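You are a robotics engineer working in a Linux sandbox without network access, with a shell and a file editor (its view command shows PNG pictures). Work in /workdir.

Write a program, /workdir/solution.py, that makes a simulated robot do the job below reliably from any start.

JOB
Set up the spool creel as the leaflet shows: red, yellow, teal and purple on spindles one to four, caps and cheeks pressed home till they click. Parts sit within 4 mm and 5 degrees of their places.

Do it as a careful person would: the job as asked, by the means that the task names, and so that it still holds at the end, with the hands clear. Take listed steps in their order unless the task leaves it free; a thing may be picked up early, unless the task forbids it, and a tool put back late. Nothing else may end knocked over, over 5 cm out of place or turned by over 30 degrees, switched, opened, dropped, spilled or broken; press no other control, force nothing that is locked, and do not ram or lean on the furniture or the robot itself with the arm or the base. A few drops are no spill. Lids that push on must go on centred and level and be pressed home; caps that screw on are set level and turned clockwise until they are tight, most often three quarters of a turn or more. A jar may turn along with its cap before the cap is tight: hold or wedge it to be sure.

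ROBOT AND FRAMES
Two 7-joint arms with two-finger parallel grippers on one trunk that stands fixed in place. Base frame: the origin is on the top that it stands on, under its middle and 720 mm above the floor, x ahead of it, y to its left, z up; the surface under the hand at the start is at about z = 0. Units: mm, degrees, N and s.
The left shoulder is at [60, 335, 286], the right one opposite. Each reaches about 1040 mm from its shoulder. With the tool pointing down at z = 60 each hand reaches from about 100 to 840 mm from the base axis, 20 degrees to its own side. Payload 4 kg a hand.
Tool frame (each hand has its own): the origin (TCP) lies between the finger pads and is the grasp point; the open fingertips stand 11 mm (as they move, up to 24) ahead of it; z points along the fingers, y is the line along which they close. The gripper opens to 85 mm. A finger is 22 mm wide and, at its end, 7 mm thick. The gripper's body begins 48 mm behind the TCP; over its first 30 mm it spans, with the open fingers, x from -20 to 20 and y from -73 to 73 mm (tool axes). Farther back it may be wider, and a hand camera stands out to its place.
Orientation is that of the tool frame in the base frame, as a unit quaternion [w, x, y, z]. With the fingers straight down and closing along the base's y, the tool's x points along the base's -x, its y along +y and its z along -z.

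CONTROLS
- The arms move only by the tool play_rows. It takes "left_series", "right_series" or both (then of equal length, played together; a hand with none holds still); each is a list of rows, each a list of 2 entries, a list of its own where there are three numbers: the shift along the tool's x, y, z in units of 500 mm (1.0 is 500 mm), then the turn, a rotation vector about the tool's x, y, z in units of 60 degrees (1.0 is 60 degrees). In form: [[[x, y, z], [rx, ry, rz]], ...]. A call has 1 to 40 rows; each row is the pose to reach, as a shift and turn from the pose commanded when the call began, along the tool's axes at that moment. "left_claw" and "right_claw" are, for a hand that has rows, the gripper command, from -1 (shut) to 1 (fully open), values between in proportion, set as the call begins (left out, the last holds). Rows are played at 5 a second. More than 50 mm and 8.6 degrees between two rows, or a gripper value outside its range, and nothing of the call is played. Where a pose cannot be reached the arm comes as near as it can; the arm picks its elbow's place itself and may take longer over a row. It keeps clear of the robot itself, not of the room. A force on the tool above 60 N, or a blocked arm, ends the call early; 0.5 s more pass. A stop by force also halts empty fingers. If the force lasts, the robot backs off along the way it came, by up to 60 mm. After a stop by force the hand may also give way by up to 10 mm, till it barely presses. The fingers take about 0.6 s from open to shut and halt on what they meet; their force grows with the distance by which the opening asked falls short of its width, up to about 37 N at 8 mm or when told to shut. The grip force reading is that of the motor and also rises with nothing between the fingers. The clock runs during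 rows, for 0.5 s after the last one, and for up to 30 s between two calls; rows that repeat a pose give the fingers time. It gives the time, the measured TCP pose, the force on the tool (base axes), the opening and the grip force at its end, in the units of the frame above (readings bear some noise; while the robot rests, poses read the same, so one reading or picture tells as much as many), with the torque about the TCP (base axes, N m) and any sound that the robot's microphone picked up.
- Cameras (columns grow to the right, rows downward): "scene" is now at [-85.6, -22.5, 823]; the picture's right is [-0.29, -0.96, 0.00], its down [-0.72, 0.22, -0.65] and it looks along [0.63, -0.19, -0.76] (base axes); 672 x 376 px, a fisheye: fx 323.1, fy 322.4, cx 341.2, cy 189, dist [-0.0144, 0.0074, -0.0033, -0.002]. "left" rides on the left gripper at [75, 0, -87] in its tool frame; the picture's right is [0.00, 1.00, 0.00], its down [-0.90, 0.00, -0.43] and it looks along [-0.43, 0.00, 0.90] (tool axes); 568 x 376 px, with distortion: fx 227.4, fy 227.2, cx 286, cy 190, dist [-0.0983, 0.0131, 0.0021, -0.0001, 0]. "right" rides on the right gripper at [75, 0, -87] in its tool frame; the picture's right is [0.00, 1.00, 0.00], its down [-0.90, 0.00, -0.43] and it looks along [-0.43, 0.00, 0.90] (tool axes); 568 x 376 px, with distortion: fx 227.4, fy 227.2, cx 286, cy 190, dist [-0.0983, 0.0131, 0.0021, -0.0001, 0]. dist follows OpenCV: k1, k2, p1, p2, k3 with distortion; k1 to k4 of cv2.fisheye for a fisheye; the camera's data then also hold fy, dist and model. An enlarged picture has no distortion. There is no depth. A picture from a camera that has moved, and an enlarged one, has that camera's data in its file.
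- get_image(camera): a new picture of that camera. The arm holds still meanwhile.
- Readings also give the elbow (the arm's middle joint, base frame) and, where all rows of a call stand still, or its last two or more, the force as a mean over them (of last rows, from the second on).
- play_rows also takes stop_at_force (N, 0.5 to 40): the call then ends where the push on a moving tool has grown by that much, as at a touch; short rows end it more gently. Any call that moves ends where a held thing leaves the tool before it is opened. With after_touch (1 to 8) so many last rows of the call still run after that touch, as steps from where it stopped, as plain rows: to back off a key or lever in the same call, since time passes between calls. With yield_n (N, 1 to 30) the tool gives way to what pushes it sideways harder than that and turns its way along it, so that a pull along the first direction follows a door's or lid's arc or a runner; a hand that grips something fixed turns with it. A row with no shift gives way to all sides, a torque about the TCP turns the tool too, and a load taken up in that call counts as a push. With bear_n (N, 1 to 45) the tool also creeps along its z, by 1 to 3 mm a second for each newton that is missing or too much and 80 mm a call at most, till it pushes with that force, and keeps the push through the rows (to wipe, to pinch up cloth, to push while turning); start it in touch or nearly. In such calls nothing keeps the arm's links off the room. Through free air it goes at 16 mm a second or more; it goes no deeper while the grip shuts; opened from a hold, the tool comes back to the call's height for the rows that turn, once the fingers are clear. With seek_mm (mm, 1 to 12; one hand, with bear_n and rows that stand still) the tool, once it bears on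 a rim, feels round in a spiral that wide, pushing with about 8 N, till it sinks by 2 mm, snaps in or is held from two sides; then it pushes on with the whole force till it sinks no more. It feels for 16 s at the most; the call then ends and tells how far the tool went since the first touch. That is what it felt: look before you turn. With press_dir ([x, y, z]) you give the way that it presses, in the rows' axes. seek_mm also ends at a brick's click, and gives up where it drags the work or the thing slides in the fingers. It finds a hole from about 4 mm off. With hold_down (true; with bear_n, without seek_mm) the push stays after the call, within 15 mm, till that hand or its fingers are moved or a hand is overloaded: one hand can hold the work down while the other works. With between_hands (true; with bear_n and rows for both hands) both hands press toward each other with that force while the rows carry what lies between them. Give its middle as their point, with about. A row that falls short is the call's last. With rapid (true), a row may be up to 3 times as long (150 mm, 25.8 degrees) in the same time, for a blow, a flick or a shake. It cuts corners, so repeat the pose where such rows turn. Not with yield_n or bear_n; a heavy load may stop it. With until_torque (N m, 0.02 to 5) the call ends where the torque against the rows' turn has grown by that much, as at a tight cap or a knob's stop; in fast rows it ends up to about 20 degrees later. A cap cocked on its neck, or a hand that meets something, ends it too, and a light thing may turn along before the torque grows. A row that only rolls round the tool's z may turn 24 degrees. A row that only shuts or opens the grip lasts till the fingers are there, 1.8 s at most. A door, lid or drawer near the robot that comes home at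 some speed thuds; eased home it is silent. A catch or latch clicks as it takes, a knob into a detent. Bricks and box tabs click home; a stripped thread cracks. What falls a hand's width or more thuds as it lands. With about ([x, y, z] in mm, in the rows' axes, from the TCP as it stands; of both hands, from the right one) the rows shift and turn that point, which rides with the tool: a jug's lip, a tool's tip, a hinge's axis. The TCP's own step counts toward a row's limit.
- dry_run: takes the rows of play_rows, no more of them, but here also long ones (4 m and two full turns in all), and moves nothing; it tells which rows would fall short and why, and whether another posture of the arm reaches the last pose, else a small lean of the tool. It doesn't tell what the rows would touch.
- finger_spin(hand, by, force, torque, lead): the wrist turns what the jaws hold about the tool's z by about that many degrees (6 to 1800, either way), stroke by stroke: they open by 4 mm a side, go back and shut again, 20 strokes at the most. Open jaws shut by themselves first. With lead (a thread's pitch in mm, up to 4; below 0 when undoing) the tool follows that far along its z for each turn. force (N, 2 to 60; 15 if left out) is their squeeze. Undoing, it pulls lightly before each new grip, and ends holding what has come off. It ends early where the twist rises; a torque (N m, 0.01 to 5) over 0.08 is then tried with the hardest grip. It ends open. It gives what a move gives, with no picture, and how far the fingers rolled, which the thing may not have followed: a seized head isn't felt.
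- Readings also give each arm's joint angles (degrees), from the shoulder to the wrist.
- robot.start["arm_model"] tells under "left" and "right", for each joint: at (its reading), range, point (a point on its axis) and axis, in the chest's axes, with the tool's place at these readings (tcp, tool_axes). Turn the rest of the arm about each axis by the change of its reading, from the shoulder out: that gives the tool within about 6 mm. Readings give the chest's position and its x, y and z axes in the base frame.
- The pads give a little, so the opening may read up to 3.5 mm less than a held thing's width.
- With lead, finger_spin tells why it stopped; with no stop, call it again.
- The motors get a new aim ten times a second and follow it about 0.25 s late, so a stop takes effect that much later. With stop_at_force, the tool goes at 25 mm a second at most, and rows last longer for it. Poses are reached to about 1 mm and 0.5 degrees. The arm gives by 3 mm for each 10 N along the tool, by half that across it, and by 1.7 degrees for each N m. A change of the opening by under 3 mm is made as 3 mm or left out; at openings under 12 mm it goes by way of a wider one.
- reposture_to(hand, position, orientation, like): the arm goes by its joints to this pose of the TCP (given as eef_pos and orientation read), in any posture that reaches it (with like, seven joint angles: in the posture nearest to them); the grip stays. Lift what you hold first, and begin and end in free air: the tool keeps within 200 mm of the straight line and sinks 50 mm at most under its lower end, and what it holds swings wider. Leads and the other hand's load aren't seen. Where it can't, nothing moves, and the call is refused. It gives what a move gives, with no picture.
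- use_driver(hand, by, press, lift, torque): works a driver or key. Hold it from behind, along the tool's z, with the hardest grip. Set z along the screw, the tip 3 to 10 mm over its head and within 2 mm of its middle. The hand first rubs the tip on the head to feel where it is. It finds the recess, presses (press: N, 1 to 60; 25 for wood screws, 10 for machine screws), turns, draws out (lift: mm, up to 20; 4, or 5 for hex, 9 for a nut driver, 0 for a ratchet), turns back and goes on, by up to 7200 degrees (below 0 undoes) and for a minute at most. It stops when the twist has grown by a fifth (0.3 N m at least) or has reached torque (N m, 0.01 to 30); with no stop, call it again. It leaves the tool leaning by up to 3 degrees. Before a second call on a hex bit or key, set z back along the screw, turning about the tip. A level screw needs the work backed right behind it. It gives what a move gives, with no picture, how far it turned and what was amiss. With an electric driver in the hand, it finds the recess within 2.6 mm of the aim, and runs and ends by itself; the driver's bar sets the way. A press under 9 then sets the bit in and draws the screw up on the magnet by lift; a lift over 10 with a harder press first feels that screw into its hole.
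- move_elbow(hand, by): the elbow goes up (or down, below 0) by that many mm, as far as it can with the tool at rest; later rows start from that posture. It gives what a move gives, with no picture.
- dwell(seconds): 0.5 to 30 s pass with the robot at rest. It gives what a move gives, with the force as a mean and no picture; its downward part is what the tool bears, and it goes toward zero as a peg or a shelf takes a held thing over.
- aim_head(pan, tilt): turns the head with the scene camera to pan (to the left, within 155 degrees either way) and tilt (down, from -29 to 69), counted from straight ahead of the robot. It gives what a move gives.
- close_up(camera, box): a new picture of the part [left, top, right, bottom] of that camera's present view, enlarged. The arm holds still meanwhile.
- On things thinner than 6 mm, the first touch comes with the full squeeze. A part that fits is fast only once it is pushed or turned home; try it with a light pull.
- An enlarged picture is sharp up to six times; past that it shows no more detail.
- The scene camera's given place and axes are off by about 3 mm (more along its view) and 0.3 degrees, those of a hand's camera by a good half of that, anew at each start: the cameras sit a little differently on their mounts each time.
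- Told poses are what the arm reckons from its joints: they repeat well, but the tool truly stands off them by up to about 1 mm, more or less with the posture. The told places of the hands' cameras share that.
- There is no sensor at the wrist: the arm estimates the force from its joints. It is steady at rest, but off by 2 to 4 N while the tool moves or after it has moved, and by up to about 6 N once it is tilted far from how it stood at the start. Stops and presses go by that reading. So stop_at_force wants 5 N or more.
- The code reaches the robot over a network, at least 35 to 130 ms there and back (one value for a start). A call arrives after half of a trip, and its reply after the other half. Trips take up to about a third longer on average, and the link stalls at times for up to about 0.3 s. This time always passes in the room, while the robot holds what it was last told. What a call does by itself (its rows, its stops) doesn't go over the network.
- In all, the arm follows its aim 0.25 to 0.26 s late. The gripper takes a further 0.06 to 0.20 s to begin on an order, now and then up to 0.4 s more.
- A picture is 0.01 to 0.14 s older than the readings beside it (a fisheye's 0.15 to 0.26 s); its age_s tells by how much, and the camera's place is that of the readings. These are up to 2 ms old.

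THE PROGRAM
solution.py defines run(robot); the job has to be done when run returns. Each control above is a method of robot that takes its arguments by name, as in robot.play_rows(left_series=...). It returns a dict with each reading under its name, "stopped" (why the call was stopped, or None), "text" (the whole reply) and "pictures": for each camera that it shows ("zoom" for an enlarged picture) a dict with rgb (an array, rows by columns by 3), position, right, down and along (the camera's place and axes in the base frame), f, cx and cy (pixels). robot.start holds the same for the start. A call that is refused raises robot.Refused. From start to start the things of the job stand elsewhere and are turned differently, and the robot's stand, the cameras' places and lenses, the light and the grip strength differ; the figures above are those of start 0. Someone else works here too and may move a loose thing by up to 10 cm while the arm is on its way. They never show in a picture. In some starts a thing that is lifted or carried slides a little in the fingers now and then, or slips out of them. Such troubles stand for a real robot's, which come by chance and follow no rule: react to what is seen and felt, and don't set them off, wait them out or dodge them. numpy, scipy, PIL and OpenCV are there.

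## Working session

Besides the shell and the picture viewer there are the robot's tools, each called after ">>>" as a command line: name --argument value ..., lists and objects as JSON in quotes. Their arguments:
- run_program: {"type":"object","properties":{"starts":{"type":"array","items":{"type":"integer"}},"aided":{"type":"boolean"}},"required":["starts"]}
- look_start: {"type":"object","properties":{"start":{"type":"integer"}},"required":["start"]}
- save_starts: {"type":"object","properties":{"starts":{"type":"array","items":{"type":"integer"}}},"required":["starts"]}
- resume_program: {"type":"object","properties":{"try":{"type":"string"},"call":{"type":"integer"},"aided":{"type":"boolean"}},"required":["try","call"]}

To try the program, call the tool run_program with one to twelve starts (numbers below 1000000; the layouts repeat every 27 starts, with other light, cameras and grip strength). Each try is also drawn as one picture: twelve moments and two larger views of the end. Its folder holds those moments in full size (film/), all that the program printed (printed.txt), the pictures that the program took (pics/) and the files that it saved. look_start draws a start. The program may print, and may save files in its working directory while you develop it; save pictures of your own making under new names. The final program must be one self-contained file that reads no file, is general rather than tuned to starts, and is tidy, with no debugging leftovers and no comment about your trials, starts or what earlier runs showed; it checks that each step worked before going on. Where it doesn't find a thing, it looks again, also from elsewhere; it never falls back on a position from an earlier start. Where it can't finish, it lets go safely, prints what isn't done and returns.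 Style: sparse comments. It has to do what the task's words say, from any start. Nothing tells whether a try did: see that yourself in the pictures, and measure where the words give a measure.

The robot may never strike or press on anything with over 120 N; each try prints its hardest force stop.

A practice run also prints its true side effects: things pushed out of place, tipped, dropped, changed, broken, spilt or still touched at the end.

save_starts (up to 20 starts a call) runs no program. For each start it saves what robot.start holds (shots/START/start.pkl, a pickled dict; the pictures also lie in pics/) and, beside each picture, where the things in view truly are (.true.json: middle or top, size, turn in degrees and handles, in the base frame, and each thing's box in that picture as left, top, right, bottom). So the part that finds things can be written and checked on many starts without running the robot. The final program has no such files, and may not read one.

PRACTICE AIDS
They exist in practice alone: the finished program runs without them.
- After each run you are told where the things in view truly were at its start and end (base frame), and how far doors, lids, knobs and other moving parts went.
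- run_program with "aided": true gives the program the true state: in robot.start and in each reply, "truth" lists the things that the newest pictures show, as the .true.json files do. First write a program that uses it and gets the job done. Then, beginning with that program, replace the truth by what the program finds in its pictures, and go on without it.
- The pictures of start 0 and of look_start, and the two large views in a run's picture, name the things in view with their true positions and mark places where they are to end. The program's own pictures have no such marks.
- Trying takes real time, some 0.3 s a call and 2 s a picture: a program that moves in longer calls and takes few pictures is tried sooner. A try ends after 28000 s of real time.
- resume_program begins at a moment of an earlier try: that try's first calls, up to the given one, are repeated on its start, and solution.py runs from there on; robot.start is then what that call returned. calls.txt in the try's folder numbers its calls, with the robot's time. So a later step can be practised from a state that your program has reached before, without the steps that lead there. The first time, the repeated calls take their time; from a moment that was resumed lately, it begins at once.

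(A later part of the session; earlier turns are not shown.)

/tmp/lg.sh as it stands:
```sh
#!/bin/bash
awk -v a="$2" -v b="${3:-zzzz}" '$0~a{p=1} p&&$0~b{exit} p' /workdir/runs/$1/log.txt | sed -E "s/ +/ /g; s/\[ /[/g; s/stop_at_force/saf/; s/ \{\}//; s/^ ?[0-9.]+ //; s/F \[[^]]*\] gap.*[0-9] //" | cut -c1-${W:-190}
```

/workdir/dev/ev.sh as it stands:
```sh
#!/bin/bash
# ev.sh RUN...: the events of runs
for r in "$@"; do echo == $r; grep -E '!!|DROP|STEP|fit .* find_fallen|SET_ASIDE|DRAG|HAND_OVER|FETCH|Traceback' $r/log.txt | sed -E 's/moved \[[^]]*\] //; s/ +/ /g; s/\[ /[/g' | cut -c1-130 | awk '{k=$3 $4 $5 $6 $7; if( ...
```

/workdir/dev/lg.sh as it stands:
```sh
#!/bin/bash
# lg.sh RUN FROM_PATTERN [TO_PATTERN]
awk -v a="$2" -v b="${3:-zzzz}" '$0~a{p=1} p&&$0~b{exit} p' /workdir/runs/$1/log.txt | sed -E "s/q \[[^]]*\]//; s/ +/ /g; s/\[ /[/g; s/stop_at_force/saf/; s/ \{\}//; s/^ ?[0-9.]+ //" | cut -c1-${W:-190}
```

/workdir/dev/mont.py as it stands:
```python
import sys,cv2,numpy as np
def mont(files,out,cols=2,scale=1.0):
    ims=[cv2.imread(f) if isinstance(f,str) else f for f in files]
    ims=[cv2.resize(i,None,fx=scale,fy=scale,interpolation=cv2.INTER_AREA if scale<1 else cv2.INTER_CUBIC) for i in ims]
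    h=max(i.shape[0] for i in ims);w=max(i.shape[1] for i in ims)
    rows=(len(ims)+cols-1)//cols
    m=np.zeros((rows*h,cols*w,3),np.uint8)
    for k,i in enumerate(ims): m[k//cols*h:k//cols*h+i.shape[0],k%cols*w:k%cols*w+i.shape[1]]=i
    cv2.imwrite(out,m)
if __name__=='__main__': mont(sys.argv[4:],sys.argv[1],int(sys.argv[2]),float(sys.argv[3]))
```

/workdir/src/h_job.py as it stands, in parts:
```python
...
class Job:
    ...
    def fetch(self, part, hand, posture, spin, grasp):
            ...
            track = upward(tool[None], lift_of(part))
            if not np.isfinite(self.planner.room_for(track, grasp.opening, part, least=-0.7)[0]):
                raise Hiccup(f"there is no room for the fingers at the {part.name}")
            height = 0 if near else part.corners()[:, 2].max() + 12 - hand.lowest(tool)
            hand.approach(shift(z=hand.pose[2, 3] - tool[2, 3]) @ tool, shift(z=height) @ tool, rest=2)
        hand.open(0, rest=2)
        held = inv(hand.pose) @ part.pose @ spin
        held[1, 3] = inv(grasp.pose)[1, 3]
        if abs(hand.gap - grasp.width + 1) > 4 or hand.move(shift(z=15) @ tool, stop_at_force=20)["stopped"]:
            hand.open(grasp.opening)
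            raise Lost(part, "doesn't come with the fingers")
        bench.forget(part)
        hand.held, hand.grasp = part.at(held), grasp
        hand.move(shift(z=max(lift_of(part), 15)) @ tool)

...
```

>>> run_program --starts '[28,32,36,41,56,61,63,70]' --aided true

```text
start 28: the program ran to its end; ended at 1518 s after 699 calls; force stops 0; side effects: none; picture: runs/034_start28/film.png
truly, at the start (base frame, mm): creel base middle [247.0, -164.0, 58.0], turned 98.0 degrees; felt brake washer middle [248.0, 219.0, 19.0], turned -94.0 degrees; red yarn spool middle [125.0, 65.0, 35.0], turned -139.0 degrees; felt brake washer middle [302.0, 215.0, 19.0], turned -94.0 degrees; yellow yarn spool middle [254.0, 63.0, 35.0], turned 51.0 degrees; felt brake washer middle [356.0, 211.0, 19.0], turned -94.0 degrees; teal yarn spool middle [510.0, 88.0, 35.0], turned -104.0 degrees; felt brake washer middle [410.0, 207.0, 19.0], turned -94.0 degrees; purple yarn spool middle [428.0, 61.0, 35.0], turned -25.0 degrees; tension bar middle [319.0, -486.0, 21.0], turned -87.0 degrees; tension bar middle [322.0, -541.0, 21.0], turned -87.0 degrees; reed middle [326.0, -597.0, 47.0], turned 3.0 degrees; stop cap middle [477.0, 226.0, 10.0], turned -26.0 degrees; stop cap middle [109.0, 254.0, 10.0], turned -82.0 degrees; stop cap middle [389.0, 369.0, 10.0], turned 95.0 degrees; stop cap middle [173.0, 151.0, 10.0], turned 41.0 degrees
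truly, at the end (base frame, mm): creel base middle [247.0, -164.0, 58.0], turned 98.0 degrees; red yarn spool middle [214.0, -275.0, 65.0], turned -72.0 degrees; yellow yarn spool middle [205.0, -207.0, 65.0], turned 104.0 degrees; felt brake washer middle [206.0, -206.0, 28.0], turned -105.0 degrees; teal yarn spool middle [195.0, -136.0, 65.0], turned 45.0 degrees; felt brake washer middle [187.0, -67.0, 28.0], turned -134.0 degrees; purple yarn spool middle [187.0, -67.0, 65.0], turned -97.0 degrees; tension bar middle [266.0, -162.0, 66.0], turned 8.0 degrees; tension bar middle [307.0, -156.0, 66.0], turned 8.0 degrees; reed middle [287.0, -159.0, 68.0], turned 98.0 degrees; stop cap middle [187.0, -67.0, 113.0], turned -139.0 degrees; stop cap middle [205.0, -205.0, 113.0], turned -79.0 degrees; stop cap middle [196.0, -136.0, 113.0], turned -32.0 degrees; stop cap middle [215.0, -275.0, 113.0], turned 18.0 degrees; slotted cheek middle [300.0, -258.0, 47.0], turned 98.0 degrees; slotted cheek middle [274.0, -60.0, 47.0], turned -82.0 degrees
The creel is set up.
sim 1518 s, 699 calls, cpu 154

start 32: the program ran to its end; ended at 2154 s after 952 calls; force stops 0; side effects: none; picture: runs/034_start32/film.png
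truly, at the start (base frame, mm): creel base middle [203.0, -133.0, 58.0], turned -96.0 degrees; felt brake washer middle [244.0, 212.0, 19.0], turned -90.0 degrees; red yarn spool middle [287.0, 355.0, 35.0], turned -1.0 degrees; felt brake washer middle [298.0, 212.0, 19.0], turned -90.0 degrees; yellow yarn spool middle [98.0, 95.0, 35.0], turned -149.0 degrees; felt brake washer middle [352.0, 212.0, 19.0], turned -90.0 degrees; teal yarn spool middle [364.0, -87.0, 35.0], turned 108.0 degrees; felt brake washer middle [406.0, 212.0, 19.0], turned -90.0 degrees; purple yarn spool middle [112.0, 243.0, 35.0], turned -17.0 degrees; tension bar middle [255.0, -467.0, 21.0], turned -86.0 degrees; tension bar middle [259.0, -522.0, 21.0], turned -86.0 degrees; reed middle [263.0, -577.0, 47.0], turned 4.0 degrees; stop cap middle [179.0, 70.0, 10.0], turned -178.0 degrees; stop cap middle [294.0, 137.0, 10.0], turned -119.0 degrees; stop cap middle [306.0, 66.0, 10.0], turned -25.0 degrees; stop cap middle [157.0, 161.0, 10.0], turned 82.0 degrees
truly, at the end (base frame, mm): creel base middle [203.0, -133.0, 58.0], turned -96.0 degrees; red yarn spool middle [261.0, -34.0, 65.0], turned -106.0 degrees; yellow yarn spool middle [253.0, -103.0, 65.0], turned -140.0 degrees; felt brake washer middle [253.0, -103.0, 28.0], turned -122.0 degrees; teal yarn spool middle [246.0, -174.0, 65.0], turned 71.0 degrees; felt brake washer middle [260.0, -33.0, 28.0], turned -115.0 degrees; purple yarn spool middle [240.0, -242.0, 65.0], turned 97.0 degrees; tension bar middle [184.0, -132.0, 66.0], turned -6.0 degrees; tension bar middle [145.0, -106.0, 53.0], turned -4.0 degrees; reed middle [163.0, -129.0, 68.0], turned 84.0 degrees; stop cap middle [239.0, -243.0, 113.0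], turned 162.0 degrees; stop cap middle [246.0, -173.0, 113.0], turned -149.0 degrees; stop cap middle [253.0, -103.0, 113.0], turned 167.0 degrees; stop cap middle [260.0, -34.0, 113.0], turned 62.0 degrees; slotted cheek middle [173.0, -30.0, 47.0], turned -96.0 degrees; slotted cheek middle [153.0, -229.0, 47.0], turned -96.0 degrees
The creel is set up.
sim 2154 s, 948 calls, cpu 240

start 36: the program ran to its end; ended at 1458 s after 675 calls; force stops 0; side effects: none; picture: runs/034_start36/film.png
truly, at the start (base frame, mm): creel base middle [342.0, -174.0, 58.0], turned -82.0 degrees; felt brake washer middle [244.0, 212.0, 19.0], turned -90.0 degrees; red yarn spool middle [112.0, 208.0, 35.0], turned 55.0 degrees; felt brake washer middle [298.0, 212.0, 19.0], turned -90.0 degrees; yellow yarn spool middle [314.0, 130.0, 35.0], turned -116.0 degrees; felt brake washer middle [352.0, 212.0, 19.0], turned -90.0 degrees; teal yarn spool middle [454.0, 109.0, 35.0], turned -171.0 degrees; felt brake washer middle [406.0, 212.0, 19.0], turned -90.0 degrees; purple yarn spool middle [240.0, 37.0, 35.0], turned 29.0 degrees; tension bar middle [259.0, -470.0, 21.0], turned -102.0 degrees; tension bar middle [247.0, -523.0, 21.0], turned -102.0 degrees; reed middle [235.0, -578.0, 47.0], turned -12.0 degrees; stop cap middle [200.0, 121.0, 10.0], turned -10.0 degrees; stop cap middle [280.0, 377.0, 10.0], turned 117.0 degrees; stop cap middle [553.0, 259.0, 10.0], turned 126.0 degrees; stop cap middle [387.0, 64.0, 10.0], turned 134.0 degrees
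truly, at the end (base frame, mm): creel base middle [342.0, -174.0, 58.0], turned -82.0 degrees; felt brake washer middle [375.0, -64.0, 28.0], turned -125.0 degrees; red yarn spool middle [374.0, -64.0, 65.0], turned 17.0 degrees; felt brake washer middle [393.0, -203.0, 28.0], turned -108.0 degrees; yellow yarn spool middle [384.0, -134.0, 65.0], turned -138.0 degrees; felt brake washer middle [383.0, -134.0, 28.0], turned 80.0 degrees; teal yarn spool middle [392.0, -204.0, 65.0], turned 151.0 degrees; felt brake washer middle [402.0, -273.0, 28.0], turned -94.0 degrees; purple yarn spool middle [402.0, -272.0, 65.0], turned -28.0 degrees; tension bar middle [323.0, -177.0, 66.0], turned 8.0 degrees; tension bar middle [281.0, -182.0, 66.0], turned -172.0 degrees; reed middle [302.0, -181.0, 68.0], turned 98.0 degrees; stop cap middle [374.0, -64.0, 113.0], turned -1.0 degrees; stop cap middle [393.0, -203.0, 113.0], turned -58.0 degrees; stop cap middle [402.0, -272.0, 113.0], turned 134.0 degrees; stop cap middle [384.0, -133.0, 113.0], turned 80.0 degrees
The creel is set up.
sim 1458 s, 675 calls, cpu 120

start 41: the program ran to its end; ended at 1803 s after 786 calls; force stops 0; side effects: none; picture: runs/034_start41/film.png
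truly, at the start (base frame, mm): creel base middle [353.0, 132.0, 58.0], turned -86.0 degrees; felt brake washer middle [291.0, 523.0, 19.0], turned -91.0 degrees; red yarn spool middle [321.0, 340.0, 35.0], turned -25.0 degrees; felt brake washer middle [345.0, 522.0, 19.0], turned -91.0 degrees; yellow yarn spool middle [162.0, 42.0, 35.0], turned 66.0 degrees; felt brake washer middle [399.0, 522.0, 19.0], turned -91.0 degrees; teal yarn spool middle [394.0, 663.0, 35.0], turned -19.0 degrees; felt brake washer middle [453.0, 521.0, 19.0], turned -91.0 degrees; purple yarn spool middle [597.0, 388.0, 35.0], turned 159.0 degrees; tension bar middle [285.0, -190.0, 21.0], turned -68.0 degrees; tension bar middle [306.0, -241.0, 21.0], turned -68.0 degrees; reed middle [327.0, -293.0, 47.0], turned 22.0 degrees; stop cap middle [123.0, 659.0, 10.0], turned 19.0 degrees; stop cap middle [235.0, 709.0, 10.0], turned 25.0 degrees; stop cap middle [146.0, 361.0, 10.0], turned 114.0 degrees; stop cap middle [161.0, 504.0, 10.0], turned 125.0 degrees
truly, at the end (base frame, mm): creel base middle [353.0, 132.0, 58.0], turned -86.0 degrees; felt brake washer middle [408.0, 30.0, 28.0], turned 49.0 degrees; red yarn spool middle [393.0, 240.0, 65.0], turned -21.0 degrees; felt brake washer middle [392.0, 239.0, 28.0], turned -18.0 degrees; yellow yarn spool middle [397.0, 170.0, 65.0], turned -88.0 degrees; felt brake washer middle [397.0, 170.0, 28.0], turned -136.0 degrees; teal yarn spool middle [402.0, 99.0, 65.0], turned -101.0 degrees; felt brake washer middle [402.0, 100.0, 28.0], turned 171.0 degrees; purple yarn spool middle [407.0, 30.0, 65.0], turned 163.0 degrees; tension bar middle [335.0, 130.0, 66.0], turned 4.0 degrees; tension bar middle [292.0, 126.0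, 66.0], turned 4.0 degrees; reed middle [313.0, 127.0, 68.0], turned 94.0 degrees; stop cap middle [392.0, 240.0, 113.0], turned -142.0 degrees; stop cap middle [397.0, 170.0, 113.0], turned -139.0 degrees; stop cap middle [403.0, 100.0, 113.0], turned 73.0 degrees; stop cap middle [408.0, 30.0, 113.0], turned 25.0 degrees
The creel is set up.
sim 1803 s, 786 calls, cpu 232

start 56: the program ran to its end; ended at 1832 s after 815 calls; force stops 0; side effects: none; picture: runs/034_start56/film.png
truly, at the start (base frame, mm): creel base middle [178.0, -84.0, 58.0], turned -89.0 degrees; felt brake washer middle [244.0, 312.0, 19.0], turned -90.0 degrees; red yarn spool middle [328.0, 12.0, 35.0], turned 36.0 degrees; felt brake washer middle [298.0, 312.0, 19.0], turned -90.0 degrees; yellow yarn spool middle [392.0, 145.0, 35.0], turned 176.0 degrees; felt brake washer middle [352.0, 312.0, 19.0], turned -90.0 degrees; teal yarn spool middle [174.0, 209.0, 35.0], turned 172.0 degrees; felt brake washer middle [406.0, 312.0, 19.0], turned -90.0 degrees; purple yarn spool middle [171.0, 372.0, 35.0], turned 98.0 degrees; tension bar middle [299.0, -391.0, 21.0], turned -95.0 degrees; tension bar middle [294.0, -445.0, 21.0], turned -95.0 degrees; reed middle [290.0, -501.0, 47.0], turned -5.0 degrees; stop cap middle [340.0, 425.0, 10.0], turned -79.0 degrees; stop cap middle [257.0, 245.0, 10.0], turned 30.0 degrees; stop cap middle [243.0, 430.0, 10.0], turned -171.0 degrees; stop cap middle [482.0, 331.0, 10.0], turned 49.0 degrees
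truly, at the end (base frame, mm): creel base middle [178.0, -84.0, 58.0], turned -89.0 degrees; red yarn spool middle [224.0, 21.0, 65.0], turned -39.0 degrees; yellow yarn spool middle [225.0, -48.0, 65.0], turned 126.0 degrees; felt brake washer middle [226.0, -187.0, 28.0], turned -114.0 degrees; teal yarn spool middle [227.0, -118.0, 65.0], turned -146.0 degrees; felt brake washer middle [224.0, 21.0, 28.0], turned -89.0 degrees; purple yarn spool middle [226.0, -187.0, 65.0], turned -126.0 degrees; tension bar middle [159.0, -84.0, 66.0], turned -179.0 degrees; tension bar middle [117.0, -84.0, 66.0], turned 0.0 degrees; reed middle [138.0, -85.0, 68.0], turned 91.0 degrees; stop cap middle [225.0, -48.0, 113.0], turned 98.0 degrees; stop cap middle [226.0, -118.0, 113.0], turned 41.0 degrees; stop cap middle [224.0, 22.0, 113.0], turned 130.0 degrees; stop cap middle [226.0, -188.0, 113.0], turned -38.0 degrees; slotted cheek middle [137.0, 16.0, 47.0], turned -89.0 degrees; slotted cheek middle [139.0, -184.0, 47.0], turned 90.0 degrees
The creel is set up.
sim 1832 s, 815 calls, cpu 183

start 61: the program ran to its end; ended at 1551 s after 668 calls; force stops 0; side effects: none; picture: runs/034_start61/film.png
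truly, at the start (base frame, mm): creel base middle [288.0, -72.0, 58.0], turned -75.0 degrees; felt brake washer middle [200.0, 326.0, 19.0], turned -92.0 degrees; red yarn spool middle [397.0, 132.0, 35.0], turned 180.0 degrees; felt brake washer middle [254.0, 325.0, 19.0], turned -92.0 degrees; yellow yarn spool middle [91.0, 202.0, 35.0], turned 164.0 degrees; felt brake washer middle [308.0, 323.0, 19.0], turned -92.0 degrees; teal yarn spool middle [494.0, 195.0, 35.0], turned -115.0 degrees; felt brake washer middle [362.0, 321.0, 19.0], turned -92.0 degrees; purple yarn spool middle [371.0, 206.0, 35.0], turned -14.0 degrees; tension bar middle [268.0, -372.0, 21.0], turned -73.0 degrees; tension bar middle [284.0, -425.0, 21.0], turned -73.0 degrees; reed middle [301.0, -478.0, 47.0], turned 17.0 degrees; stop cap middle [244.0, 394.0, 18.0], turned -36.0 degrees; stop cap middle [230.0, 201.0, 10.0], turned -17.0 degrees; stop cap middle [218.0, 485.0, 10.0], turned 143.0 degrees; stop cap middle [273.0, 139.0, 10.0], turned 93.0 degrees
truly, at the end (base frame, mm): creel base middle [288.0, -72.0, 58.0], turned -75.0 degrees; red yarn spool middle [306.0, 42.0, 65.0], turned 156.0 degrees; felt brake washer middle [342.0, -95.0, 28.0], turned 129.0 degrees; yellow yarn spool middle [324.0, -27.0, 65.0], turned 172.0 degrees; felt brake washer middle [307.0, 41.0, 28.0], turned -82.0 degrees; teal yarn spool middle [342.0, -94.0, 65.0], turned -142.0 degrees; felt brake washer middle [325.0, -27.0, 28.0], turned 106.0 degrees; purple yarn spool middle [360.0, -162.0, 65.0], turned -8.0 degrees; tension bar middle [270.0, -78.0, 66.0], turned 15.0 degrees; tension bar middle [229.0, -88.0, 66.0], turned -165.0 degrees; reed middle [250.0, -84.0, 68.0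], turned 105.0 degrees; stop cap middle [342.0, -94.0, 113.0], turned -54.0 degrees; stop cap middle [325.0, -27.0, 113.0], turned -58.0 degrees; stop cap middle [360.0, -162.0, 113.0], turned 112.0 degrees; stop cap middle [307.0, 41.0, 113.0], turned 74.0 degrees; slotted cheek middle [224.0, 14.0, 47.0], turned -76.0 degrees
The creel is set up.
sim 1551 s, 668 calls, cpu 235

start 63: the program ran to its end; ended at 1955 s after 896 calls; force stops 0; side effects: none; picture: runs/034_start63/film.png
truly, at the start (base frame, mm): creel base middle [342.0, -174.0, 58.0], turned -82.0 degrees; felt brake washer middle [244.0, 212.0, 19.0], turned -90.0 degrees; red yarn spool middle [112.0, 208.0, 35.0], turned 55.0 degrees; felt brake washer middle [298.0, 212.0, 19.0], turned -90.0 degrees; yellow yarn spool middle [314.0, 130.0, 35.0], turned -116.0 degrees; felt brake washer middle [352.0, 212.0, 19.0], turned -90.0 degrees; teal yarn spool middle [454.0, 109.0, 35.0], turned -171.0 degrees; felt brake washer middle [406.0, 212.0, 19.0], turned -90.0 degrees; purple yarn spool middle [240.0, 37.0, 35.0], turned 29.0 degrees; tension bar middle [259.0, -470.0, 21.0], turned -102.0 degrees; tension bar middle [247.0, -523.0, 21.0], turned -102.0 degrees; reed middle [235.0, -578.0, 47.0], turned -12.0 degrees; stop cap middle [200.0, 121.0, 10.0], turned -10.0 degrees; stop cap middle [280.0, 377.0, 10.0], turned 117.0 degrees; stop cap middle [553.0, 259.0, 10.0], turned 126.0 degrees; stop cap middle [387.0, 64.0, 10.0], turned 134.0 degrees
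truly, at the end (base frame, mm): creel base middle [342.0, -174.0, 58.0], turned -82.0 degrees; red yarn spool middle [374.0, -64.0, 65.0], turned 33.0 degrees; felt brake washer middle [393.0, -204.0, 28.0], turned -109.0 degrees; yellow yarn spool middle [383.0, -134.0, 65.0], turned -121.0 degrees; felt brake washer middle [383.0, -134.0, 28.0], turned 76.0 degrees; teal yarn spool middle [393.0, -203.0, 65.0], turned -179.0 degrees; felt brake washer middle [402.0, -272.0, 28.0], turned -104.0 degrees; purple yarn spool middle [403.0, -272.0, 65.0], turned -44.0 degrees; tension bar middle [323.0, -177.0, 66.0], turned 8.0 degrees; tension bar middle [281.0, -183.0, 66.0], turned 8.0 degrees; reed middle [302.0, -181.0, 68.0], turned 98.0 degrees; stop cap middle [393.0, -203.0, 113.0], turned -135.0 degrees; stop cap middle [384.0, -133.0, 113.0], turned 1.0 degrees; stop cap middle [402.0, -272.0, 113.0], turned 8.0 degrees; stop cap middle [374.0, -64.0, 113.0], turned -179.0 degrees; slotted cheek middle [289.0, -81.0, 47.0], turned -83.0 degrees
The creel is set up.
sim 1955 s, 896 calls, cpu 178

start 70: the program ran to its end; ended at 1842 s after 781 calls; force stops 0; side effects: none; picture: runs/034_start70/film.png
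truly, at the start (base frame, mm): creel base middle [260.0, -102.0, 58.0], turned -169.0 degrees; felt brake washer middle [307.0, 316.0, 19.0], turned -92.0 degrees; red yarn spool middle [297.0, 153.0, 35.0], turned 7.0 degrees; felt brake washer middle [361.0, 314.0, 19.0], turned -92.0 degrees; yellow yarn spool middle [444.0, 223.0, 35.0], turned -95.0 degrees; felt brake washer middle [415.0, 313.0, 19.0], turned -92.0 degrees; teal yarn spool middle [97.0, 137.0, 35.0], turned -86.0 degrees; felt brake washer middle [469.0, 311.0, 19.0], turned -92.0 degrees; purple yarn spool middle [360.0, 491.0, 35.0], turned 64.0 degrees; tension bar middle [270.0, -373.0, 21.0], turned -71.0 degrees; tension bar middle [288.0, -425.0, 21.0], turned -71.0 degrees; reed middle [306.0, -478.0, 47.0], turned 19.0 degrees; stop cap middle [261.0, 70.0, 10.0], turned 175.0 degrees; stop cap middle [364.0, 92.0, 10.0], turned -109.0 degrees; stop cap middle [408.0, 78.0, 10.0], turned -140.0 degrees; slotted cheek middle [186.0, -329.0, 43.0], turned -71.0 degrees
truly, at the end (base frame, mm): creel base middle [238.0, -104.0, 58.0], turned -170.0 degrees; felt brake washer middle [143.0, -168.0, 28.0], turned 145.0 degrees; red yarn spool middle [350.0, -133.0, 65.0], turned 131.0 degrees; felt brake washer middle [350.0, -131.0, 28.0], turned -73.0 degrees; yellow yarn spool middle [281.0, -143.0, 65.0], turned -124.0 degrees; felt brake washer middle [280.0, -144.0, 28.0], turned 172.0 degrees; teal yarn spool middle [212.0, -156.0, 65.0], turned -20.0 degrees; felt brake washer middle [212.0, -157.0, 28.0], turned -133.0 degrees; purple yarn spool middle [143.0, -168.0, 65.0], turned -124.0 degrees; tension bar middle [209.0, -107.0, 33.0], turned -77.0 degrees; tension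 bar middle [288.0, -425.0, 21.0], turned -71.0 degrees; reed middle [232.0, -65.0, 68.0], turned 10.0 degrees; stop cap middle [212.0, -156.0, 113.0], turned -109.0 degrees; stop cap middle [143.0, -169.0, 113.0], turned -15.0 degrees; stop cap middle [350.0, -132.0, 113.0], turned -158.0 degrees; stop cap middle [281.0, -144.0, 113.0], turned -175.0 degrees
Stopped: the hand met something.
Not done: bar, bar.
sim 1842 s, 781 calls, cpu 196
```

```bash
cd /workdir; N=40 dev/ev.sh runs/034_start32 | tail -22; n=$(grep -n 'STEP bar' runs/034_start32/log.txt | tail -1 | cut -d: -f1); tail -n +$n runs/034_start32/log.txt | grep -v -E "ranked|repo " | tail -48 | sed -E "s/q \[[^]]*\]//; s/ +/ /g; s/\[ /[/g; s/stop_at_force/saf/" | cut -c1-175
```

```text
 661.9 #312 fit 214 find_fallen cap share 0.81 at [436.24 -173.37 10.61] 102.6 err [0.73 1.2 0.61]
 661.9 #312 FETCH cap left 
 692.5 #323 SET_ASIDE left 
 716.5 #329 !! take Hiccup the cap had to be laid another way
 716.5 #329 FETCH cap right 
 789.4 #366 STEP cap 
 816.3 #379 !! fetch Lost the cap slipped out of the fingers
 842.8 #389 fit 283 find_fallen cap share 0.87 at [350.91 204.09 18.44] -87.3 err [1.8 1.19 0.44]
 842.8 #389 FETCH cap left 
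 863.1 #399 DROP cap [311.33 173.48 165.47]
 866.2 #401 !! aim Lost the cap was dropped
 935.8 #427 fit 416 find_fallen cap share 0.80 at [445.86 -141.99 8.16] 146.7 err [4.89 -1.78 -1.84]
 935.8 #427 DRAG cap
 960.1 #436 !! take Lost the cap lies where the fingers can't take it
 973.3 #440 fit 446 find_fallen cap share 0.85 at [456.14 -164.92 8.46] 137.6 err [1.74 0.66 -1.54]
 973.3 #440 DRAG cap
 994.4 #448 !! take Lost the cap lies where the fingers can't take it
1013.2 #453 fit 483 find_fallen cap share 0.89 at [452.49 -175.98 10.78] 134.2 err [1.74 1.26 0.78]
1013.2 #453 DRAG cap
1047.4 #464 !! take Lost the cap lies where the fingers can't take it
1083.1 #477 fit 551 find_fallen cap share 0.97 at [423.6 -163.92 19.88] -0.0 err [0.6 1.08 -0.02]
1083.1 #477 FETCH cap left 
2053.3 #911 fit 936 fetch* bar share 0.84 moved [-0.54 0.05 0.02 0. 0. 1.53] at [142.6 -125.58 54.69] -97.2 err [-2.4 -19.58 1.69]
2053.3 #911 fit 937 fetch* bar share 0.75 moved [0.05 -0.87 0. 0. -0. 0.19] at [141.59 -126.02 54.67] -98.5 err [-3.41 -20.02 1.67]
2057.9 #912 play l approach 7 {'saf': 10} [126.6 -168.7 104.7] F [1. 3.1 2.3] gap 22.9 0.0 
2057.9 #913 fit 938 fetch* bar share 0.76 moved [0.63 -1.02 0.12 -0. 0. -1.48] at [141.5 -126.08 54.8 ] -98.7 err [-3.5 -20.08 1.8 ]
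2057.9 #913 fit 939 fetch* bar share 0.70 moved [-0.07 -0.09 -0.01 0. 0. -0.22] at [142.51 -125.5 54.67] -97.4 err [-2.49 -19.5 1.67]
2057.9 #913 fit 940 fetch* bar share 0.77 moved [0.4 -1.1 0.43 -0. 0. -1.44] at [141.46 -125.84 55.12] -98.6 err [-3.54 -19.84 2.12]
2057.9 #913 fit 941 <genexpr> bar share 0.78 moved [1.09 0.02 -0.11 -0. 0. -0.02] at [141.31 -126.92 55.01] -98.6 err [-3.69 -20.92 2.01]
2057.9 #913 fit 942 <genexpr> bar share 0.72 moved [-0.96 -0.03 0.05 0. 0. 0.03] at [145.23 -101.41 54.86] -98.6 err [0.23 4.59 1.86]
2057.9 #913 fit 943 <genexpr> bar share 0.75 moved [-0.72 -0.05 0.11 -0. 0. -0.04] at [143.97 -109.55 54.91] -98.7 err [-1.03 -3.55 1.91]
2057.9 #913 fit 944 <genexpr> bar share 0.77 moved [1.15 -0.03 0.05 0. 0. 0.02] at [142.5 -119.31 54.86] -98.6 err [-2.5 -13.31 1.86]
2057.9 #913 fit 945 <genexpr> bar share 0.77 moved [-0.39 -0.08 0.17 -0. 0. -0.04] at [140.28 -133.59 54.97] -98.7 err [-4.72 -27.59 1.97]
2057.9 #913 fit 946 <genexpr> bar share 0.75 moved [-0.7 -0.1 0.06 -0. 0. -0.09] at [139.1 -141.2 54.86] -98.7 err [-5.9 -35.2 1.86]
2057.9 #913 fit 947 <genexpr> bar share 0.74 moved [0.08 -0.08 0.06 -0. 0. -0.08] at [137.79 -149.88 54.87] -98.7 err [-7.21 -43.88 1.87]
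2062.3 #914 play l approach 5 {'saf': 10} [124.7 -169.2 74.4] F [1.1 2.2 5.2] gap 22.9 0.0 
2063.4 #915 play l fetch 2 {'left_claw': -1.0} [124.7 -169.2 74.4] F [1. 2.3 5. ] gap 0.0 21.7 
2065.2 #916 play l fetch 4 {'left_claw': -0.47} [124.7 -169.2 74.4] F [1.1 2.2 5. ] gap 22.9 0.0 
2065.2 #916 !! fetch Lost the bar doesn't come with the fingers
2065.2 #916 RECOVER 
2067.0 #917 play l rise 6 {} [125.2 -169.2 167.7] F [-0.3 0.7 2. ] gap 22.9 0.1 
2067.0 #917 HUNT bar
2078.7 #923 FIND_FALLEN right bar 
2098.7 #929 fit 958 find_fallen bar share 0.99 moved [0.01 0.02 0. 0. 0. 0. ] at [174.03 -128.81 34.5 ] 84.3 err [-9.97 3.19 -31.5 ]
2111.6 #934 FIND_FALLEN left bar 
2126.6 #938 fit 971 find_fallen bar share 0.72 moved [0.08 0.21 -0. 0. -0. -0.23] at [145.37 -124.65 66.14] -95.0 err [0.37 -18.65 13.14]
2140.1 #942 EXAMINE right bar
2140.1 #943 fit 972 examine* bar share 0.62 moved [-0.29 -1.19 0.39 0. -0.52 -0.65] at [144. -124.17 66.53] -95.5 err [-1. -18.17 13.53]
2140.1 #943 fit 973 examine* bar share 0.59 moved [-0.09 -0.55 -0.06 -0. -0.03 -0.06] at [144.62 -124.42 66.09] -94.9 err [-0.38 -18.42 13.09]
2140.1 #943 fit 974 examine* bar share 0.74 moved [6.01 -1.25 -5.5 0. -1.28 -0.86] at [143.42 -130.44 60.64] -95.7 err [-1.58 -24.44 7.64]
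2140.1 #943 fit 975 <genexpr> bar share 0.71 moved [0.04 0.07 -0.34 -0. 0.03 0.08] at [143.49 -130.49 60.3 ] -95.6 err [-1.51 -24.49 7.3 ]
2140.1 #943 fit 976 <genexpr> bar share 0.64 moved [0.01 -0.03 -0.27 -0. 0.54 0.1 ] at [146.26 -100.28 66.05] -95.4 err [1.26 5.72 13.05]
2140.1 #943 fit 977 <genexpr> bar share 0.68 moved [-1.34 0.02 -0.39 -0. 0.91 0.05] at [145.67 -106.92 65.98] -95.4 err [0.67 -0.92 12.98]
2140.1 #943 fit 978 <genexpr> bar share 0.62 moved [0.05 0.01 -0.72 0. 0.68 0.04] at [144.77 -116.26 65.74] -95.4 err [-0.23 -10.26 12.74]
2140.1 #943 fit 979 <genexpr> bar share 0.68 moved [-1.88 -0.09 -0.08 -0. -0.61 -0.12] at [143.33 -130.25 66.5 ] -95.6 err [-1.67 -24.25 13.5 ]
2140.1 #943 fit 980 <genexpr> bar share 0.66 moved [0.51 -0.08 0.19 -0. -0.07 -0. ] at [142.35 -140.59 66.87] -95.5 err [-2.65 -34.59 13.87]
2140.1 #943 fit 981 <genexpr> bar share 0.62 moved [-0.96 0.02 -0.98 -0. 0.03 0.07] at [141.83 -147.11 65.76] -95.4 err [-3.17 -41.11 12.76]
2144.3 #945 fit 982 examine* bar share 0.68 moved [-0.46 -1.01 -2.17 -0. 0.06 -0.58] at [144.2 -124.01 63.97] -95.4 err [-0.8 -18.01 10.97]
2144.3 #945 fit 983 examine* bar share 0.50 moved [-0.05 -0.34 0. 0. -0.08 0.01] at [144.83 -124.48 66.14] -94.8 err [-0.17 -18.48 13.14]
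2144.3 #945 fit 984 examine* bar share 0.69 moved [-0.47 -0.99 -2.76 -0. -0.4 -0.6 ] at [144.22 -124. 63.38] -95.4 err [-0.78 -18. 10.38]
2144.3 #945 fit 985 <genexpr> bar share 0.67 moved [0.1 -0.02 -0.2 -0. -0.17 -0.05] at [144.19 -124.09 63.19] -95.5 err [-0.81 -18.09 10.19]
2144.3 #945 fit 986 <genexpr> bar share 0.65 moved [-0.03 -0.01 0.15 -0. 0.16 0.04] at [146.44 -100.08 64.15] -95.4 err [1.44 5.92 11.15]
2144.3 #945 fit 987 <genexpr> bar share 0.65 moved [0.38 -0.01 -0.57 -0. -0.35 0.05] at [145.66 -108.46 63.42] -95.3 err [0.66 -2.46 10.42]
2144.3 #945 fit 988 <genexpr> bar share 0.67 moved [-0. -0.02 0.05 0. -0.07 -0.07] at [144.93 -116.04 64.03] -95.5 err [-0.07 -10.04 11.03]
2144.3 #945 fit 989 <genexpr> bar share 0.67 moved [-1.15 -0.08 -0.06 0. -0.31 -0.13] at [143.47 -130.82 63.9 ] -95.5 err [-1.53 -24.82 10.9 ]
2144.3 #945 fit 990 <genexpr> bar share 0.63 moved [0.29 -0.13 0.17 0. 0.05 -0.07] at [142.53 -140.22 64.12] -95.5 err [-2.47 -34.22 11.12]
2144.3 #945 fit 991 <genexpr> bar share 0.64 moved [-0.51 -0.21 0.24 0. -0.08 -0.13] at [141.78 -147.37 64.19] -95.5 err [-3.22 -41.37 11.19]
2144.3 #945 examine 3.7s off 2.5 bar
2144.3 #945 attempt 3.9s ok
2144.3 #945 WITHDRAW
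```

```bash
cd /workdir; n=$(grep -n 'STEP bar' runs/034_start32/log.txt | tail -1 | cut -d: -f1); tail -n +$n runs/034_start32/log.txt | grep -E "DROP|!!|find_fallen|examine [0-9]|insert [0-9.]+s|fit.*check_load\*|fit.*fitted|FETCH|pick " | sed -E "s/q \[[^]]*\]//; s/ +/ /g; s/\[ /[/g; s/stop_at_force/saf/; s/moved \[[^]]*\] //" | cut -c1-150; python3 dev/mont.py /tmp/m.png 2 1 runs/034_start32/fits/{971,972,982,958}.jpg
```

```text
1746.8 #788 pick 0.4s (np.float64(27.4), 'right', [-35.0, 15.0, -0.0, 121.0, 9.0, 54.0, -147.0], 'spin', 0, 'tilt', 12, 'w', 9.5)
1746.8 #788 FETCH bar right 
1802.6 #805 fit 796 check_load* bar share 0.74 at [118.9 -142.48 146.92] 84.0 err [1.9 3.52 0.92]
1802.6 #805 fit 797 check_load* bar share 0.60 at [117.95 -142.31 146.7 ] 84.5 err [0.95 3.69 0.7 ]
1802.6 #805 fit 798 check_load* bar share 0.75 at [119.55 -141.62 145.9 ] 83.4 err [2.55 4.38 -0.1 ]
1802.6 #806 fit 809 fitted base share 0.87 at [203.77 -131.31 -0.37] -95.6 err [0.76 1.69 -0.57]
1816.2 #812 insert 0.0s !! MISS 35.9
1820.3 #815 fit 810 check_load* bar share 0.83 at [114.33 -149.97 149.39] 84.7 err [1.33 -1.97 1.39]
1820.3 #815 fit 811 check_load* bar share 0.78 at [114.47 -150.4 149.21] 84.4 err [1.47 -2.4 1.21]
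1820.3 #816 fit 815 fitted base share 0.80 at [202.7 -130.59 0.02] -95.4 err [-0.3 2.42 -0.18]
1860.3 #842 insert 0.1s !! MISS 36.0
1884.2 #850 fit 816 check_load* bar share 0.70 at [117.4 -132.01 145.61] 84.4 err [1.4 -3.01 0.61]
1884.2 #850 fit 817 check_load* bar share 0.71 at [117.39 -132.26 145.35] 84.5 err [1.39 -3.26 0.35]
1884.2 #850 fit 818 check_load* bar share 0.74 at [117.97 -127.97 148.3 ] 84.2 err [1.97 1.03 3.3 ]
1884.2 #851 fit 829 fitted base share 0.91 at [203.97 -131.42 -0.13] -95.6 err [0.98 1.59 -0.33]
1886.8 #853 fit 830 check_load* bar share 0.83 at [119.36 -131.95 145.21] 84.3 err [0.36 -18.95 0.21]
1886.8 #853 fit 831 check_load* bar share 0.84 at [119.28 -131.95 145.35] 84.4 err [0.28 -18.95 0.35]
1886.8 #854 fit 834 fitted base share 0.91 at [204.19 -131.8 -0.29] -95.6 err [1.18 1.22 -0.49]
1895.9 #857 insert 0.0s height 4.7
1913.4 #863 examine 3.5s off 3.8 bar
1913.4 #863 !! attempt Hiccup the bar doesn't sit in its place
1913.4 #863 pick 0.6s (np.float64(47.1), 'left', [73.0, 45.0, -45.0, 88.0, 52.0, 87.0, 142.0], 'spin', 0, 'tilt', 12, 'w', 9.5)
1913.4 #863 FETCH bar left 
1939.8 #875 !! fetch Lost the bar doesn't come with the fingers
1974.4 #885 fit 878 find_fallen bar share 0.98 at [148.88 -130.07 76.57] -100.4 err [5.88 -25.07 23.57]
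1985.1 #888 fit 882 find_fallen bar share 0.68 at [141.87 -125.2 62.17] -95.9 err [-1.13 -20.2 9.17]
1985.1 #888 pick 0.7s (np.float64(47.6), 'left', [69.0, 31.0, -30.0, 100.0, 35.0, 58.0, -20.0], 'spin', 180, 'tilt', 0, 'w', 9.5)
1985.1 #888 FETCH bar left 
2006.7 #896 !! fetch Lost the bar doesn't come with the fingers
2020.4 #901 fit 915 find_fallen bar share 0.69 at [140.37 -125.47 68.37] -95.5 err [-4.63 -19.47 15.37]
2020.4 #901 pick 1.0s (np.float64(33.4), 'left', [58.0, 53.0, -75.0, 102.0, 71.0, 94.0, -55.0], 'spin', 180, 'tilt', 0, 'w', 9.5)
2020.4 #901 FETCH bar left 
2036.6 #906 !! fetch Hiccup there is no room for the fingers at the bar
2040.1 #907 pick 1.7s (np.float64(60.4), 'left', [61.0, 56.0, -75.0, 94.0, 75.0, 96.0, 132.0], 'spin', 0, 'tilt', 0, 'w', 9.5)
2040.1 #907 FETCH bar left 
2065.2 #916 !! fetch Lost the bar doesn't come with the fingers
2098.7 #929 fit 958 find_fallen bar share 0.99 at [174.03 -128.81 34.5 ] 84.3 err [-9.97 3.19 -31.5 ]
2126.6 #938 fit 971 find_fallen bar share 0.72 at [145.37 -124.65 66.14] -95.0 err [0.37 -18.65 13.14]
2144.3 #945 examine 3.7s off 2.5 bar
```

View /tmp/m.png

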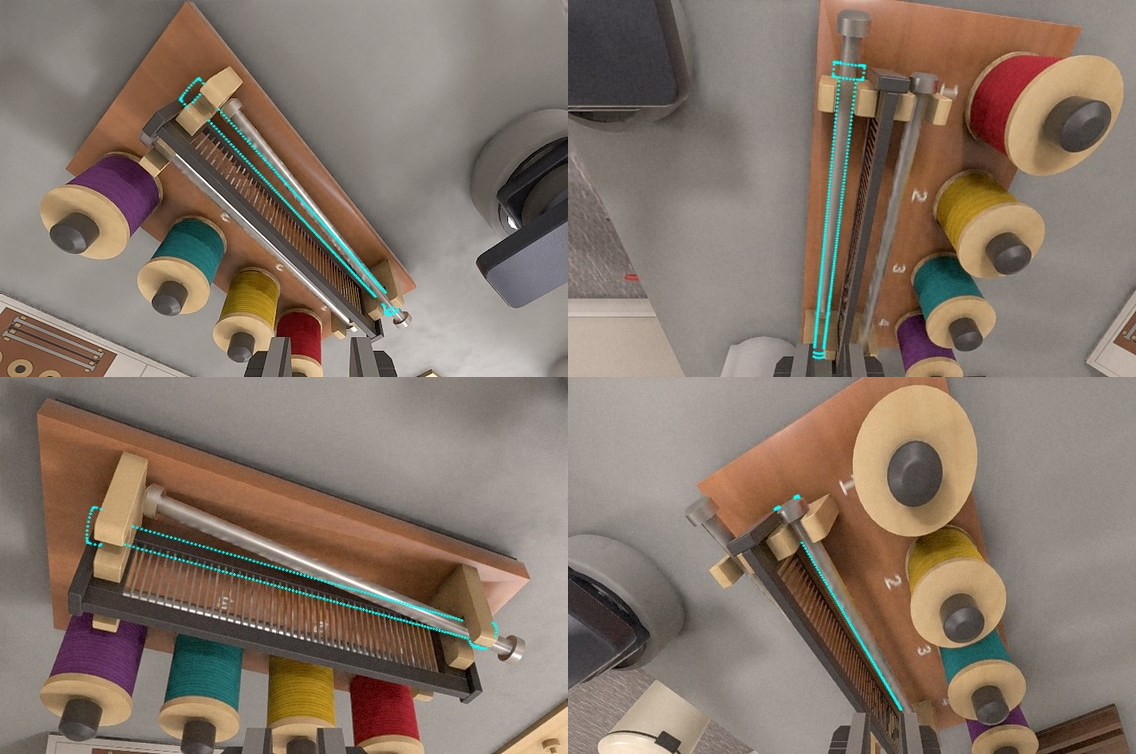

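```bash
cd /workdir; W=150 dev/lg.sh 034_start32 '#788 FETCH' '#864 ' | grep -v -E "genexpr|settle|insert 2 " | sed -E 's/moved \[[^]]*\] //' | head -90
```

```text
#788 FETCH bar right 
#789 repo l swing 0 [504.1 16.5 610. ] F [-2.1 1.9 2.5] gap 12.4 0.1 
#790 repo l swing 0 [319.8 328.9 1005.4] F [-1.6 -0.2 4. ] gap 12.4 0.1 
#791 repo r swing 0 [523.4 -496.2 539.4] F [3.7 -0.1 1.6] gap 14.4 0.1 
#792 repo r swing 0 [264.1 -520.6 163.7] F [0.7 1.8 2.4] gap 14.4 0.1 
#793 play r fetch 1 {'right_claw': -0.47} [264.1 -520.7 163.7] F [1.1 0.8 2. ] gap 22.3 0.0 
#794 fit 794 fetch* bar share 0.95 at [260.06 -521.09 20.61] 5.0 err [1.06 -0.09 -0.39]
#795 play r approach 8 {'saf': 10} [263.9 -521.2 67.1] F [0.4 1. 1.9] gap 22.3 0.0 
#796 fit 795 fetch* bar share 0.87 at [260.27 -520.71 20.25] 4.8 err [1.27 0.29 -0.75]
#797 play r approach 5 {'saf': 10} [263.7 -520.4 37.4] F [2.2 0.8 0.6] gap 22.3 0.1 
#798 play r fetch 2 {'right_claw': -1.0} [263.7 -520.4 37.5] F [1.4 0.9 0.6] gap 9.5 26.8 
#799 play r fetch 2 {'saf': 20} [264.1 -520.2 53.3] F [1.2 -0.3 0.8] gap 9.5 26.5 
#800 play r fetch 7 [264.4 -520.1 163.9] F [-0.2 0.7 -0.1] gap 9.5 27.5 
#800 AIM right 
#801 repo r swing 0 [314.2 -387.9 213.4] F [0. -0.5 0.8] gap 9.5 26.7 
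#802 repo r swing 0 [285.1 -261.6 263.2] F [1.9 -0.3 -1.7] gap 9.5 26.4 
#803 repo r swing 0 [215.6 -172.4 210.1] F [0.7 -0.1 -0.6] gap 9.5 27.2 
#804 repo r swing 0 [113.9 -139.5 163.5] F [2.4 2.1 0.6] gap 9.5 26.9 
#805 fit 796 check_load* bar share 0.74 at [118.9 -142.48 146.92] 84.0 err [1.9 3.52 0.92]
#805 fit 797 check_load* bar share 0.60 at [117.95 -142.31 146.7 ] 84.5 err [0.95 3.69 0.7 ]
#805 fit 798 check_load* bar share 0.75 at [119.55 -141.62 145.9 ] 83.4 err [2.55 4.38 -0.1 ]
#805 fit 806 check_load bar share 0.75 at [119.37 -143.99 144.25] 84.0 err [2.37 2.01 -1.75]
#805 fit 807 check_load bar share 0.75 at [119.93 -145.4 141.62] 84.0 err [2.93 0.6 -4.38]
#805 fit 808 check_load bar share 0.67 at [120.8 -143.09 138.6 ] 84.2 err [3.8 2.91 -7.4 ]
#806 fit 809 fitted base share 0.87 at [203.77 -131.31 -0.37] -95.6 err [0.76 1.69 -0.57]
#806 INSERT right 
#807 play r approach 6 {'saf': 10} [138. -116.8 109.8] F [1.7 -0.2 0.4] gap 9.5 27.4 
#811 play r insert 12 {'saf': 8} [138.3 -117.9 93.7] F [2.7 2. 2. ] gap 10.1 27.3 STOP
#812 play r insert 3 [138. -117.5 117.4] F [1.4 1. -0.3] gap 10.1 26.2 
#812 insert 0.0s !! MISS 35.9
#813 play r rise 4 [138.3 -117.6 165.4] F [1.9 0. -0.7] gap 10.1 26.6 
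#813 AIM right 
#814 repo r travel 0 [111.3 -141.5 165.9] F [0.5 -0.4 -1. ] gap 9.5 26.7 
#815 fit 810 check_load* bar share 0.83 at [114.33 -149.97 149.39] 84.7 err [1.33 -1.97 1.39]
#815 fit 811 check_load* bar share 0.78 at [114.47 -150.4 149.21] 84.4 err [1.47 -2.4 1.21]
#815 fit 812 check_load bar share 0.80 at [114.46 -151.48 146.67] 84.8 err [1.46 -3.48 -1.33]
#815 fit 813 check_load bar share 0.72 at [115.1 -149.05 143.1 ] 85.0 err [2.1 -1.05 -4.9 ]
#815 fit 814 check_load bar share 0.72 at [115.42 -150.17 140.25] 85.0 err [2.42 -2.17 -7.75]
#816 fit 815 fitted base share 0.80 at [202.7 -130.59 0.02] -95.4 err [-0.3 2.42 -0.18]
#816 INSERT right 
#817 play r approach 6 {'saf': 10} [138.4 -116.6 110.6] F [1.3 -0.6 1.1] gap 9.5 26.7 
#821 play r insert 12 {'saf': 8} [139.3 -116.6 95.2] F [4. 0. 0.3] gap 10.1 26.9 STOP
#822 play r insert 3 [139. -116.5 118.1] F [2.1 1.5 -2. ] gap 10.1 26.7 
#823 play r approach 3 {'saf': 10} [138.9 -114.2 109.8] F [1.2 -0.2 0.3] gap 10.1 26.7 
#826 play r insert 12 {'saf': 8} [140.1 -114.6 94. ] F [-1.2 1.3 0.5] gap 10.1 26.7 STOP
#827 play r insert 4 {'saf': 15, 'yield_n': 3} [140. -114.4 93.9] F [-0.8 1.1 2.5] gap 10.1 26.6 STOP
#828 play r insert 3 [140. -114.1 118.1] F [1.5 -0.9 -0.7] gap 10.1 26.8 
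#829 play r approach 3 {'saf': 10} [138.6 -119.3 109.9] F [0.9 -0.7 -1.4] gap 10.1 27.3 
#831 play r insert 12 {'saf': 8} [139.2 -118.3 94.9] F [1.1 -0.1 1.4] gap 10.1 26.3 STOP
#832 play r insert 3 [138.7 -118.9 118.5] F [0.8 -0.5 0.1] gap 10.1 26.7 
#833 play r approach 3 {'saf': 10} [137.5 -116.8 110.1] F [3.9 -0.1 1.3] gap 10.1 27.0 
#836 play r insert 12 {'saf': 8} [137.8 -117.4 96. ] F [4.2 -0.6 0.8] gap 10.1 26.7 STOP
#837 play r insert 3 [136.5 -116.4 117.7] F [3.2 0.1 0.9] gap 10.1 27.2 
#838 play r approach 3 {'saf': 10} [140.4 -117.3 110.2] F [1.6 0.9 -0.1] gap 9.5 27.3 
#840 play r insert 12 {'saf': 8} [140.5 -116.5 94. ] F [-0.5 0. -0.2] gap 10.1 26.2 STOP
#841 play r insert 4 {'saf': 15, 'yield_n': 3} [140.5 -116.1 93.7] F [0.5 0. 0.9] gap 10.1 26.8 STOP
#842 play r insert 3 [140.4 -116.3 118.1] F [1.6 -1.1 -0.4] gap 9.5 26.5 
#842 insert 0.1s !! MISS 36.0
#843 play r rise 4 [140.3 -116.2 165.2] F [0.9 0.9 0.2] gap 9.5 27.2 
#843 AIM right 
#844 repo r travel 0 [132.6 -126.4 207.6] F [1.6 -0.4 -2.4] gap 9.5 26.9 
#845 repo r swing 0 [130.1 -131.3 198.7] F [2.7 1.3 -0.5] gap 9.5 26.8 
#846 repo r swing 0 [126.9 -130.9 196. ] F [1.2 -0.3 -0.7] gap 9.5 26.5 
#847 repo r swing 0 [122.3 -126.1 197.2] F [1.1 1. 0.7] gap 9.5 27.1 
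#848 repo r swing 0 [116.3 -117. 201.4] F [0.8 0.5 0.8] gap 9.5 26.6 
#849 repo r travel 0 [116.8 -123.8 162.3] F [1. 1.2 -0.1] gap 9.5 26.9 
#850 fit 816 check_load* bar share 0.70 at [117.4 -132.01 145.61] 84.4 err [1.4 -3.01 0.61]
#850 fit 817 check_load* bar share 0.71 at [117.39 -132.26 145.35] 84.5 err [1.39 -3.26 0.35]
#850 fit 818 check_load* bar share 0.74 at [117.97 -127.97 148.3 ] 84.2 err [1.97 1.03 3.3 ]
#850 fit 826 check_load bar share 0.85 at [116.64 -133.43 142.6 ] 84.7 err [0.64 -4.43 -2.4 ]
#850 fit 827 check_load bar share 0.76 at [117.08 -130.1 139.18] 84.6 err [1.08 -1.1 -5.82]
#850 fit 828 check_load bar share 0.75 at [116.93 -131.44 136.32] 84.7 err [0.93 -2.44 -8.68]
#851 fit 829 fitted base share 0.91 at [203.97 -131.42 -0.13] -95.6 err [0.98 1.59 -0.33]
#852 repo r travel 0 [120.7 -107.6 162.5] F [-0.1 0. -0.1] gap 9.5 26.8 
#853 fit 830 check_load* bar share 0.83 at [119.36 -131.95 145.21] 84.3 err [0.36 -18.95 0.21]
#853 fit 831 check_load* bar share 0.84 at [119.28 -131.95 145.35] 84.4 err [0.28 -18.95 0.35]
#853 fit 832 check_load bar share 0.88 at [119.27 -131.7 142.21] 84.4 err [0.27 -18.7 -2.79]
#853 fit 833 check_load bar share 0.86 at [119.42 -128.49 138.91] 84.6 err [0.42 -15.49 -6.09]
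#854 fit 834 fitted base share 0.91 at [204.19 -131.8 -0.29] -95.6 err [1.18 1.22 -0.49]
#854 INSERT right 
#855 play r approach 6 {'saf': 10} [144.9 -102.4 113.1] F [2.2 0. -1.4] gap 9.5 26.6 
#857 play r insert 12 {'saf': 8} [144.7 -100.6 90.3] F [1. 0.5 1.5] gap 9.5 27.2 STOP
#857 insert 0.0s height 4.7
#858 play r let_go 3 {'right_claw': -0.71} [143.9 -100.6 90.2] F [-0.9 1.8 1.2] gap 11.5 0.0 
#859 play r rise 5 [145.5 -100.7 163.6] F [-1.1 0.2 -0.5] gap 12.1 0.1 
#859 EXAMINE right bar
#860 fit 835 examine* bar share 0.75 at [142.36 -125.79 65.32] -96.0 err [-0.64 -20.79 12.32]
#860 fit 836 examine* bar share 0.68 at [142.95 -125.83 65.48] -95.6 err [-0.05 -20.83 12.48]
#860 fit 837 examine* bar share 0.81 at [142.3 -124.85 61.3 ] -96.0 err [-0.7 -19.85 8.3 ]
#861 repo r swing 0 [118.3 -117.3 193.6] F [0.9 1.2 1. ] gap 12.1 0.1 
```

```bash
cd /workdir; python3 dev/mont.py /tmp/m.png 2 1 runs/034_start32/fits/{796,810,816,830,835,795}.jpg; grep -E "#850 +fit" runs/034_start32/log.txt | sed -E "s/ +/ /g; s/\[ /[/g; s/moved \[[^]]*\] //" | cut -c1-120 | sed -n 4,10p
```

```text
1884.2 #850 fit 819 <genexpr> bar share 0.74 at [118.04 -127.81 148.42] 84.2 err [2.04 1.19 3.42]
1884.2 #850 fit 820 <genexpr> bar share 0.84 at [114.71 -156.11 145.12] 84.5 err [-1.29 -27.11 0.12]
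1884.2 #850 fit 821 <genexpr> bar share 0.84 at [115.49 -148.15 145.15] 84.5 err [-0.51 -19.15 0.15]
1884.2 #850 fit 822 <genexpr> bar share 0.83 at [116.29 -139.97 145.25] 84.5 err [0.29 -10.97 0.25]
1884.2 #850 fit 823 <genexpr> bar share 0.77 at [117.57 -126.32 145.62] 84.6 err [1.57 2.68 0.62]
1884.2 #850 fit 824 <genexpr> bar share 0.71 at [118.49 -116.33 145.18] 84.6 err [2.49 12.67 0.18]
1884.2 #850 fit 825 <genexpr> bar share 0.68 at [119.38 -104.67 145.02] 84.7 err [3.38 24.33 0.02]
```

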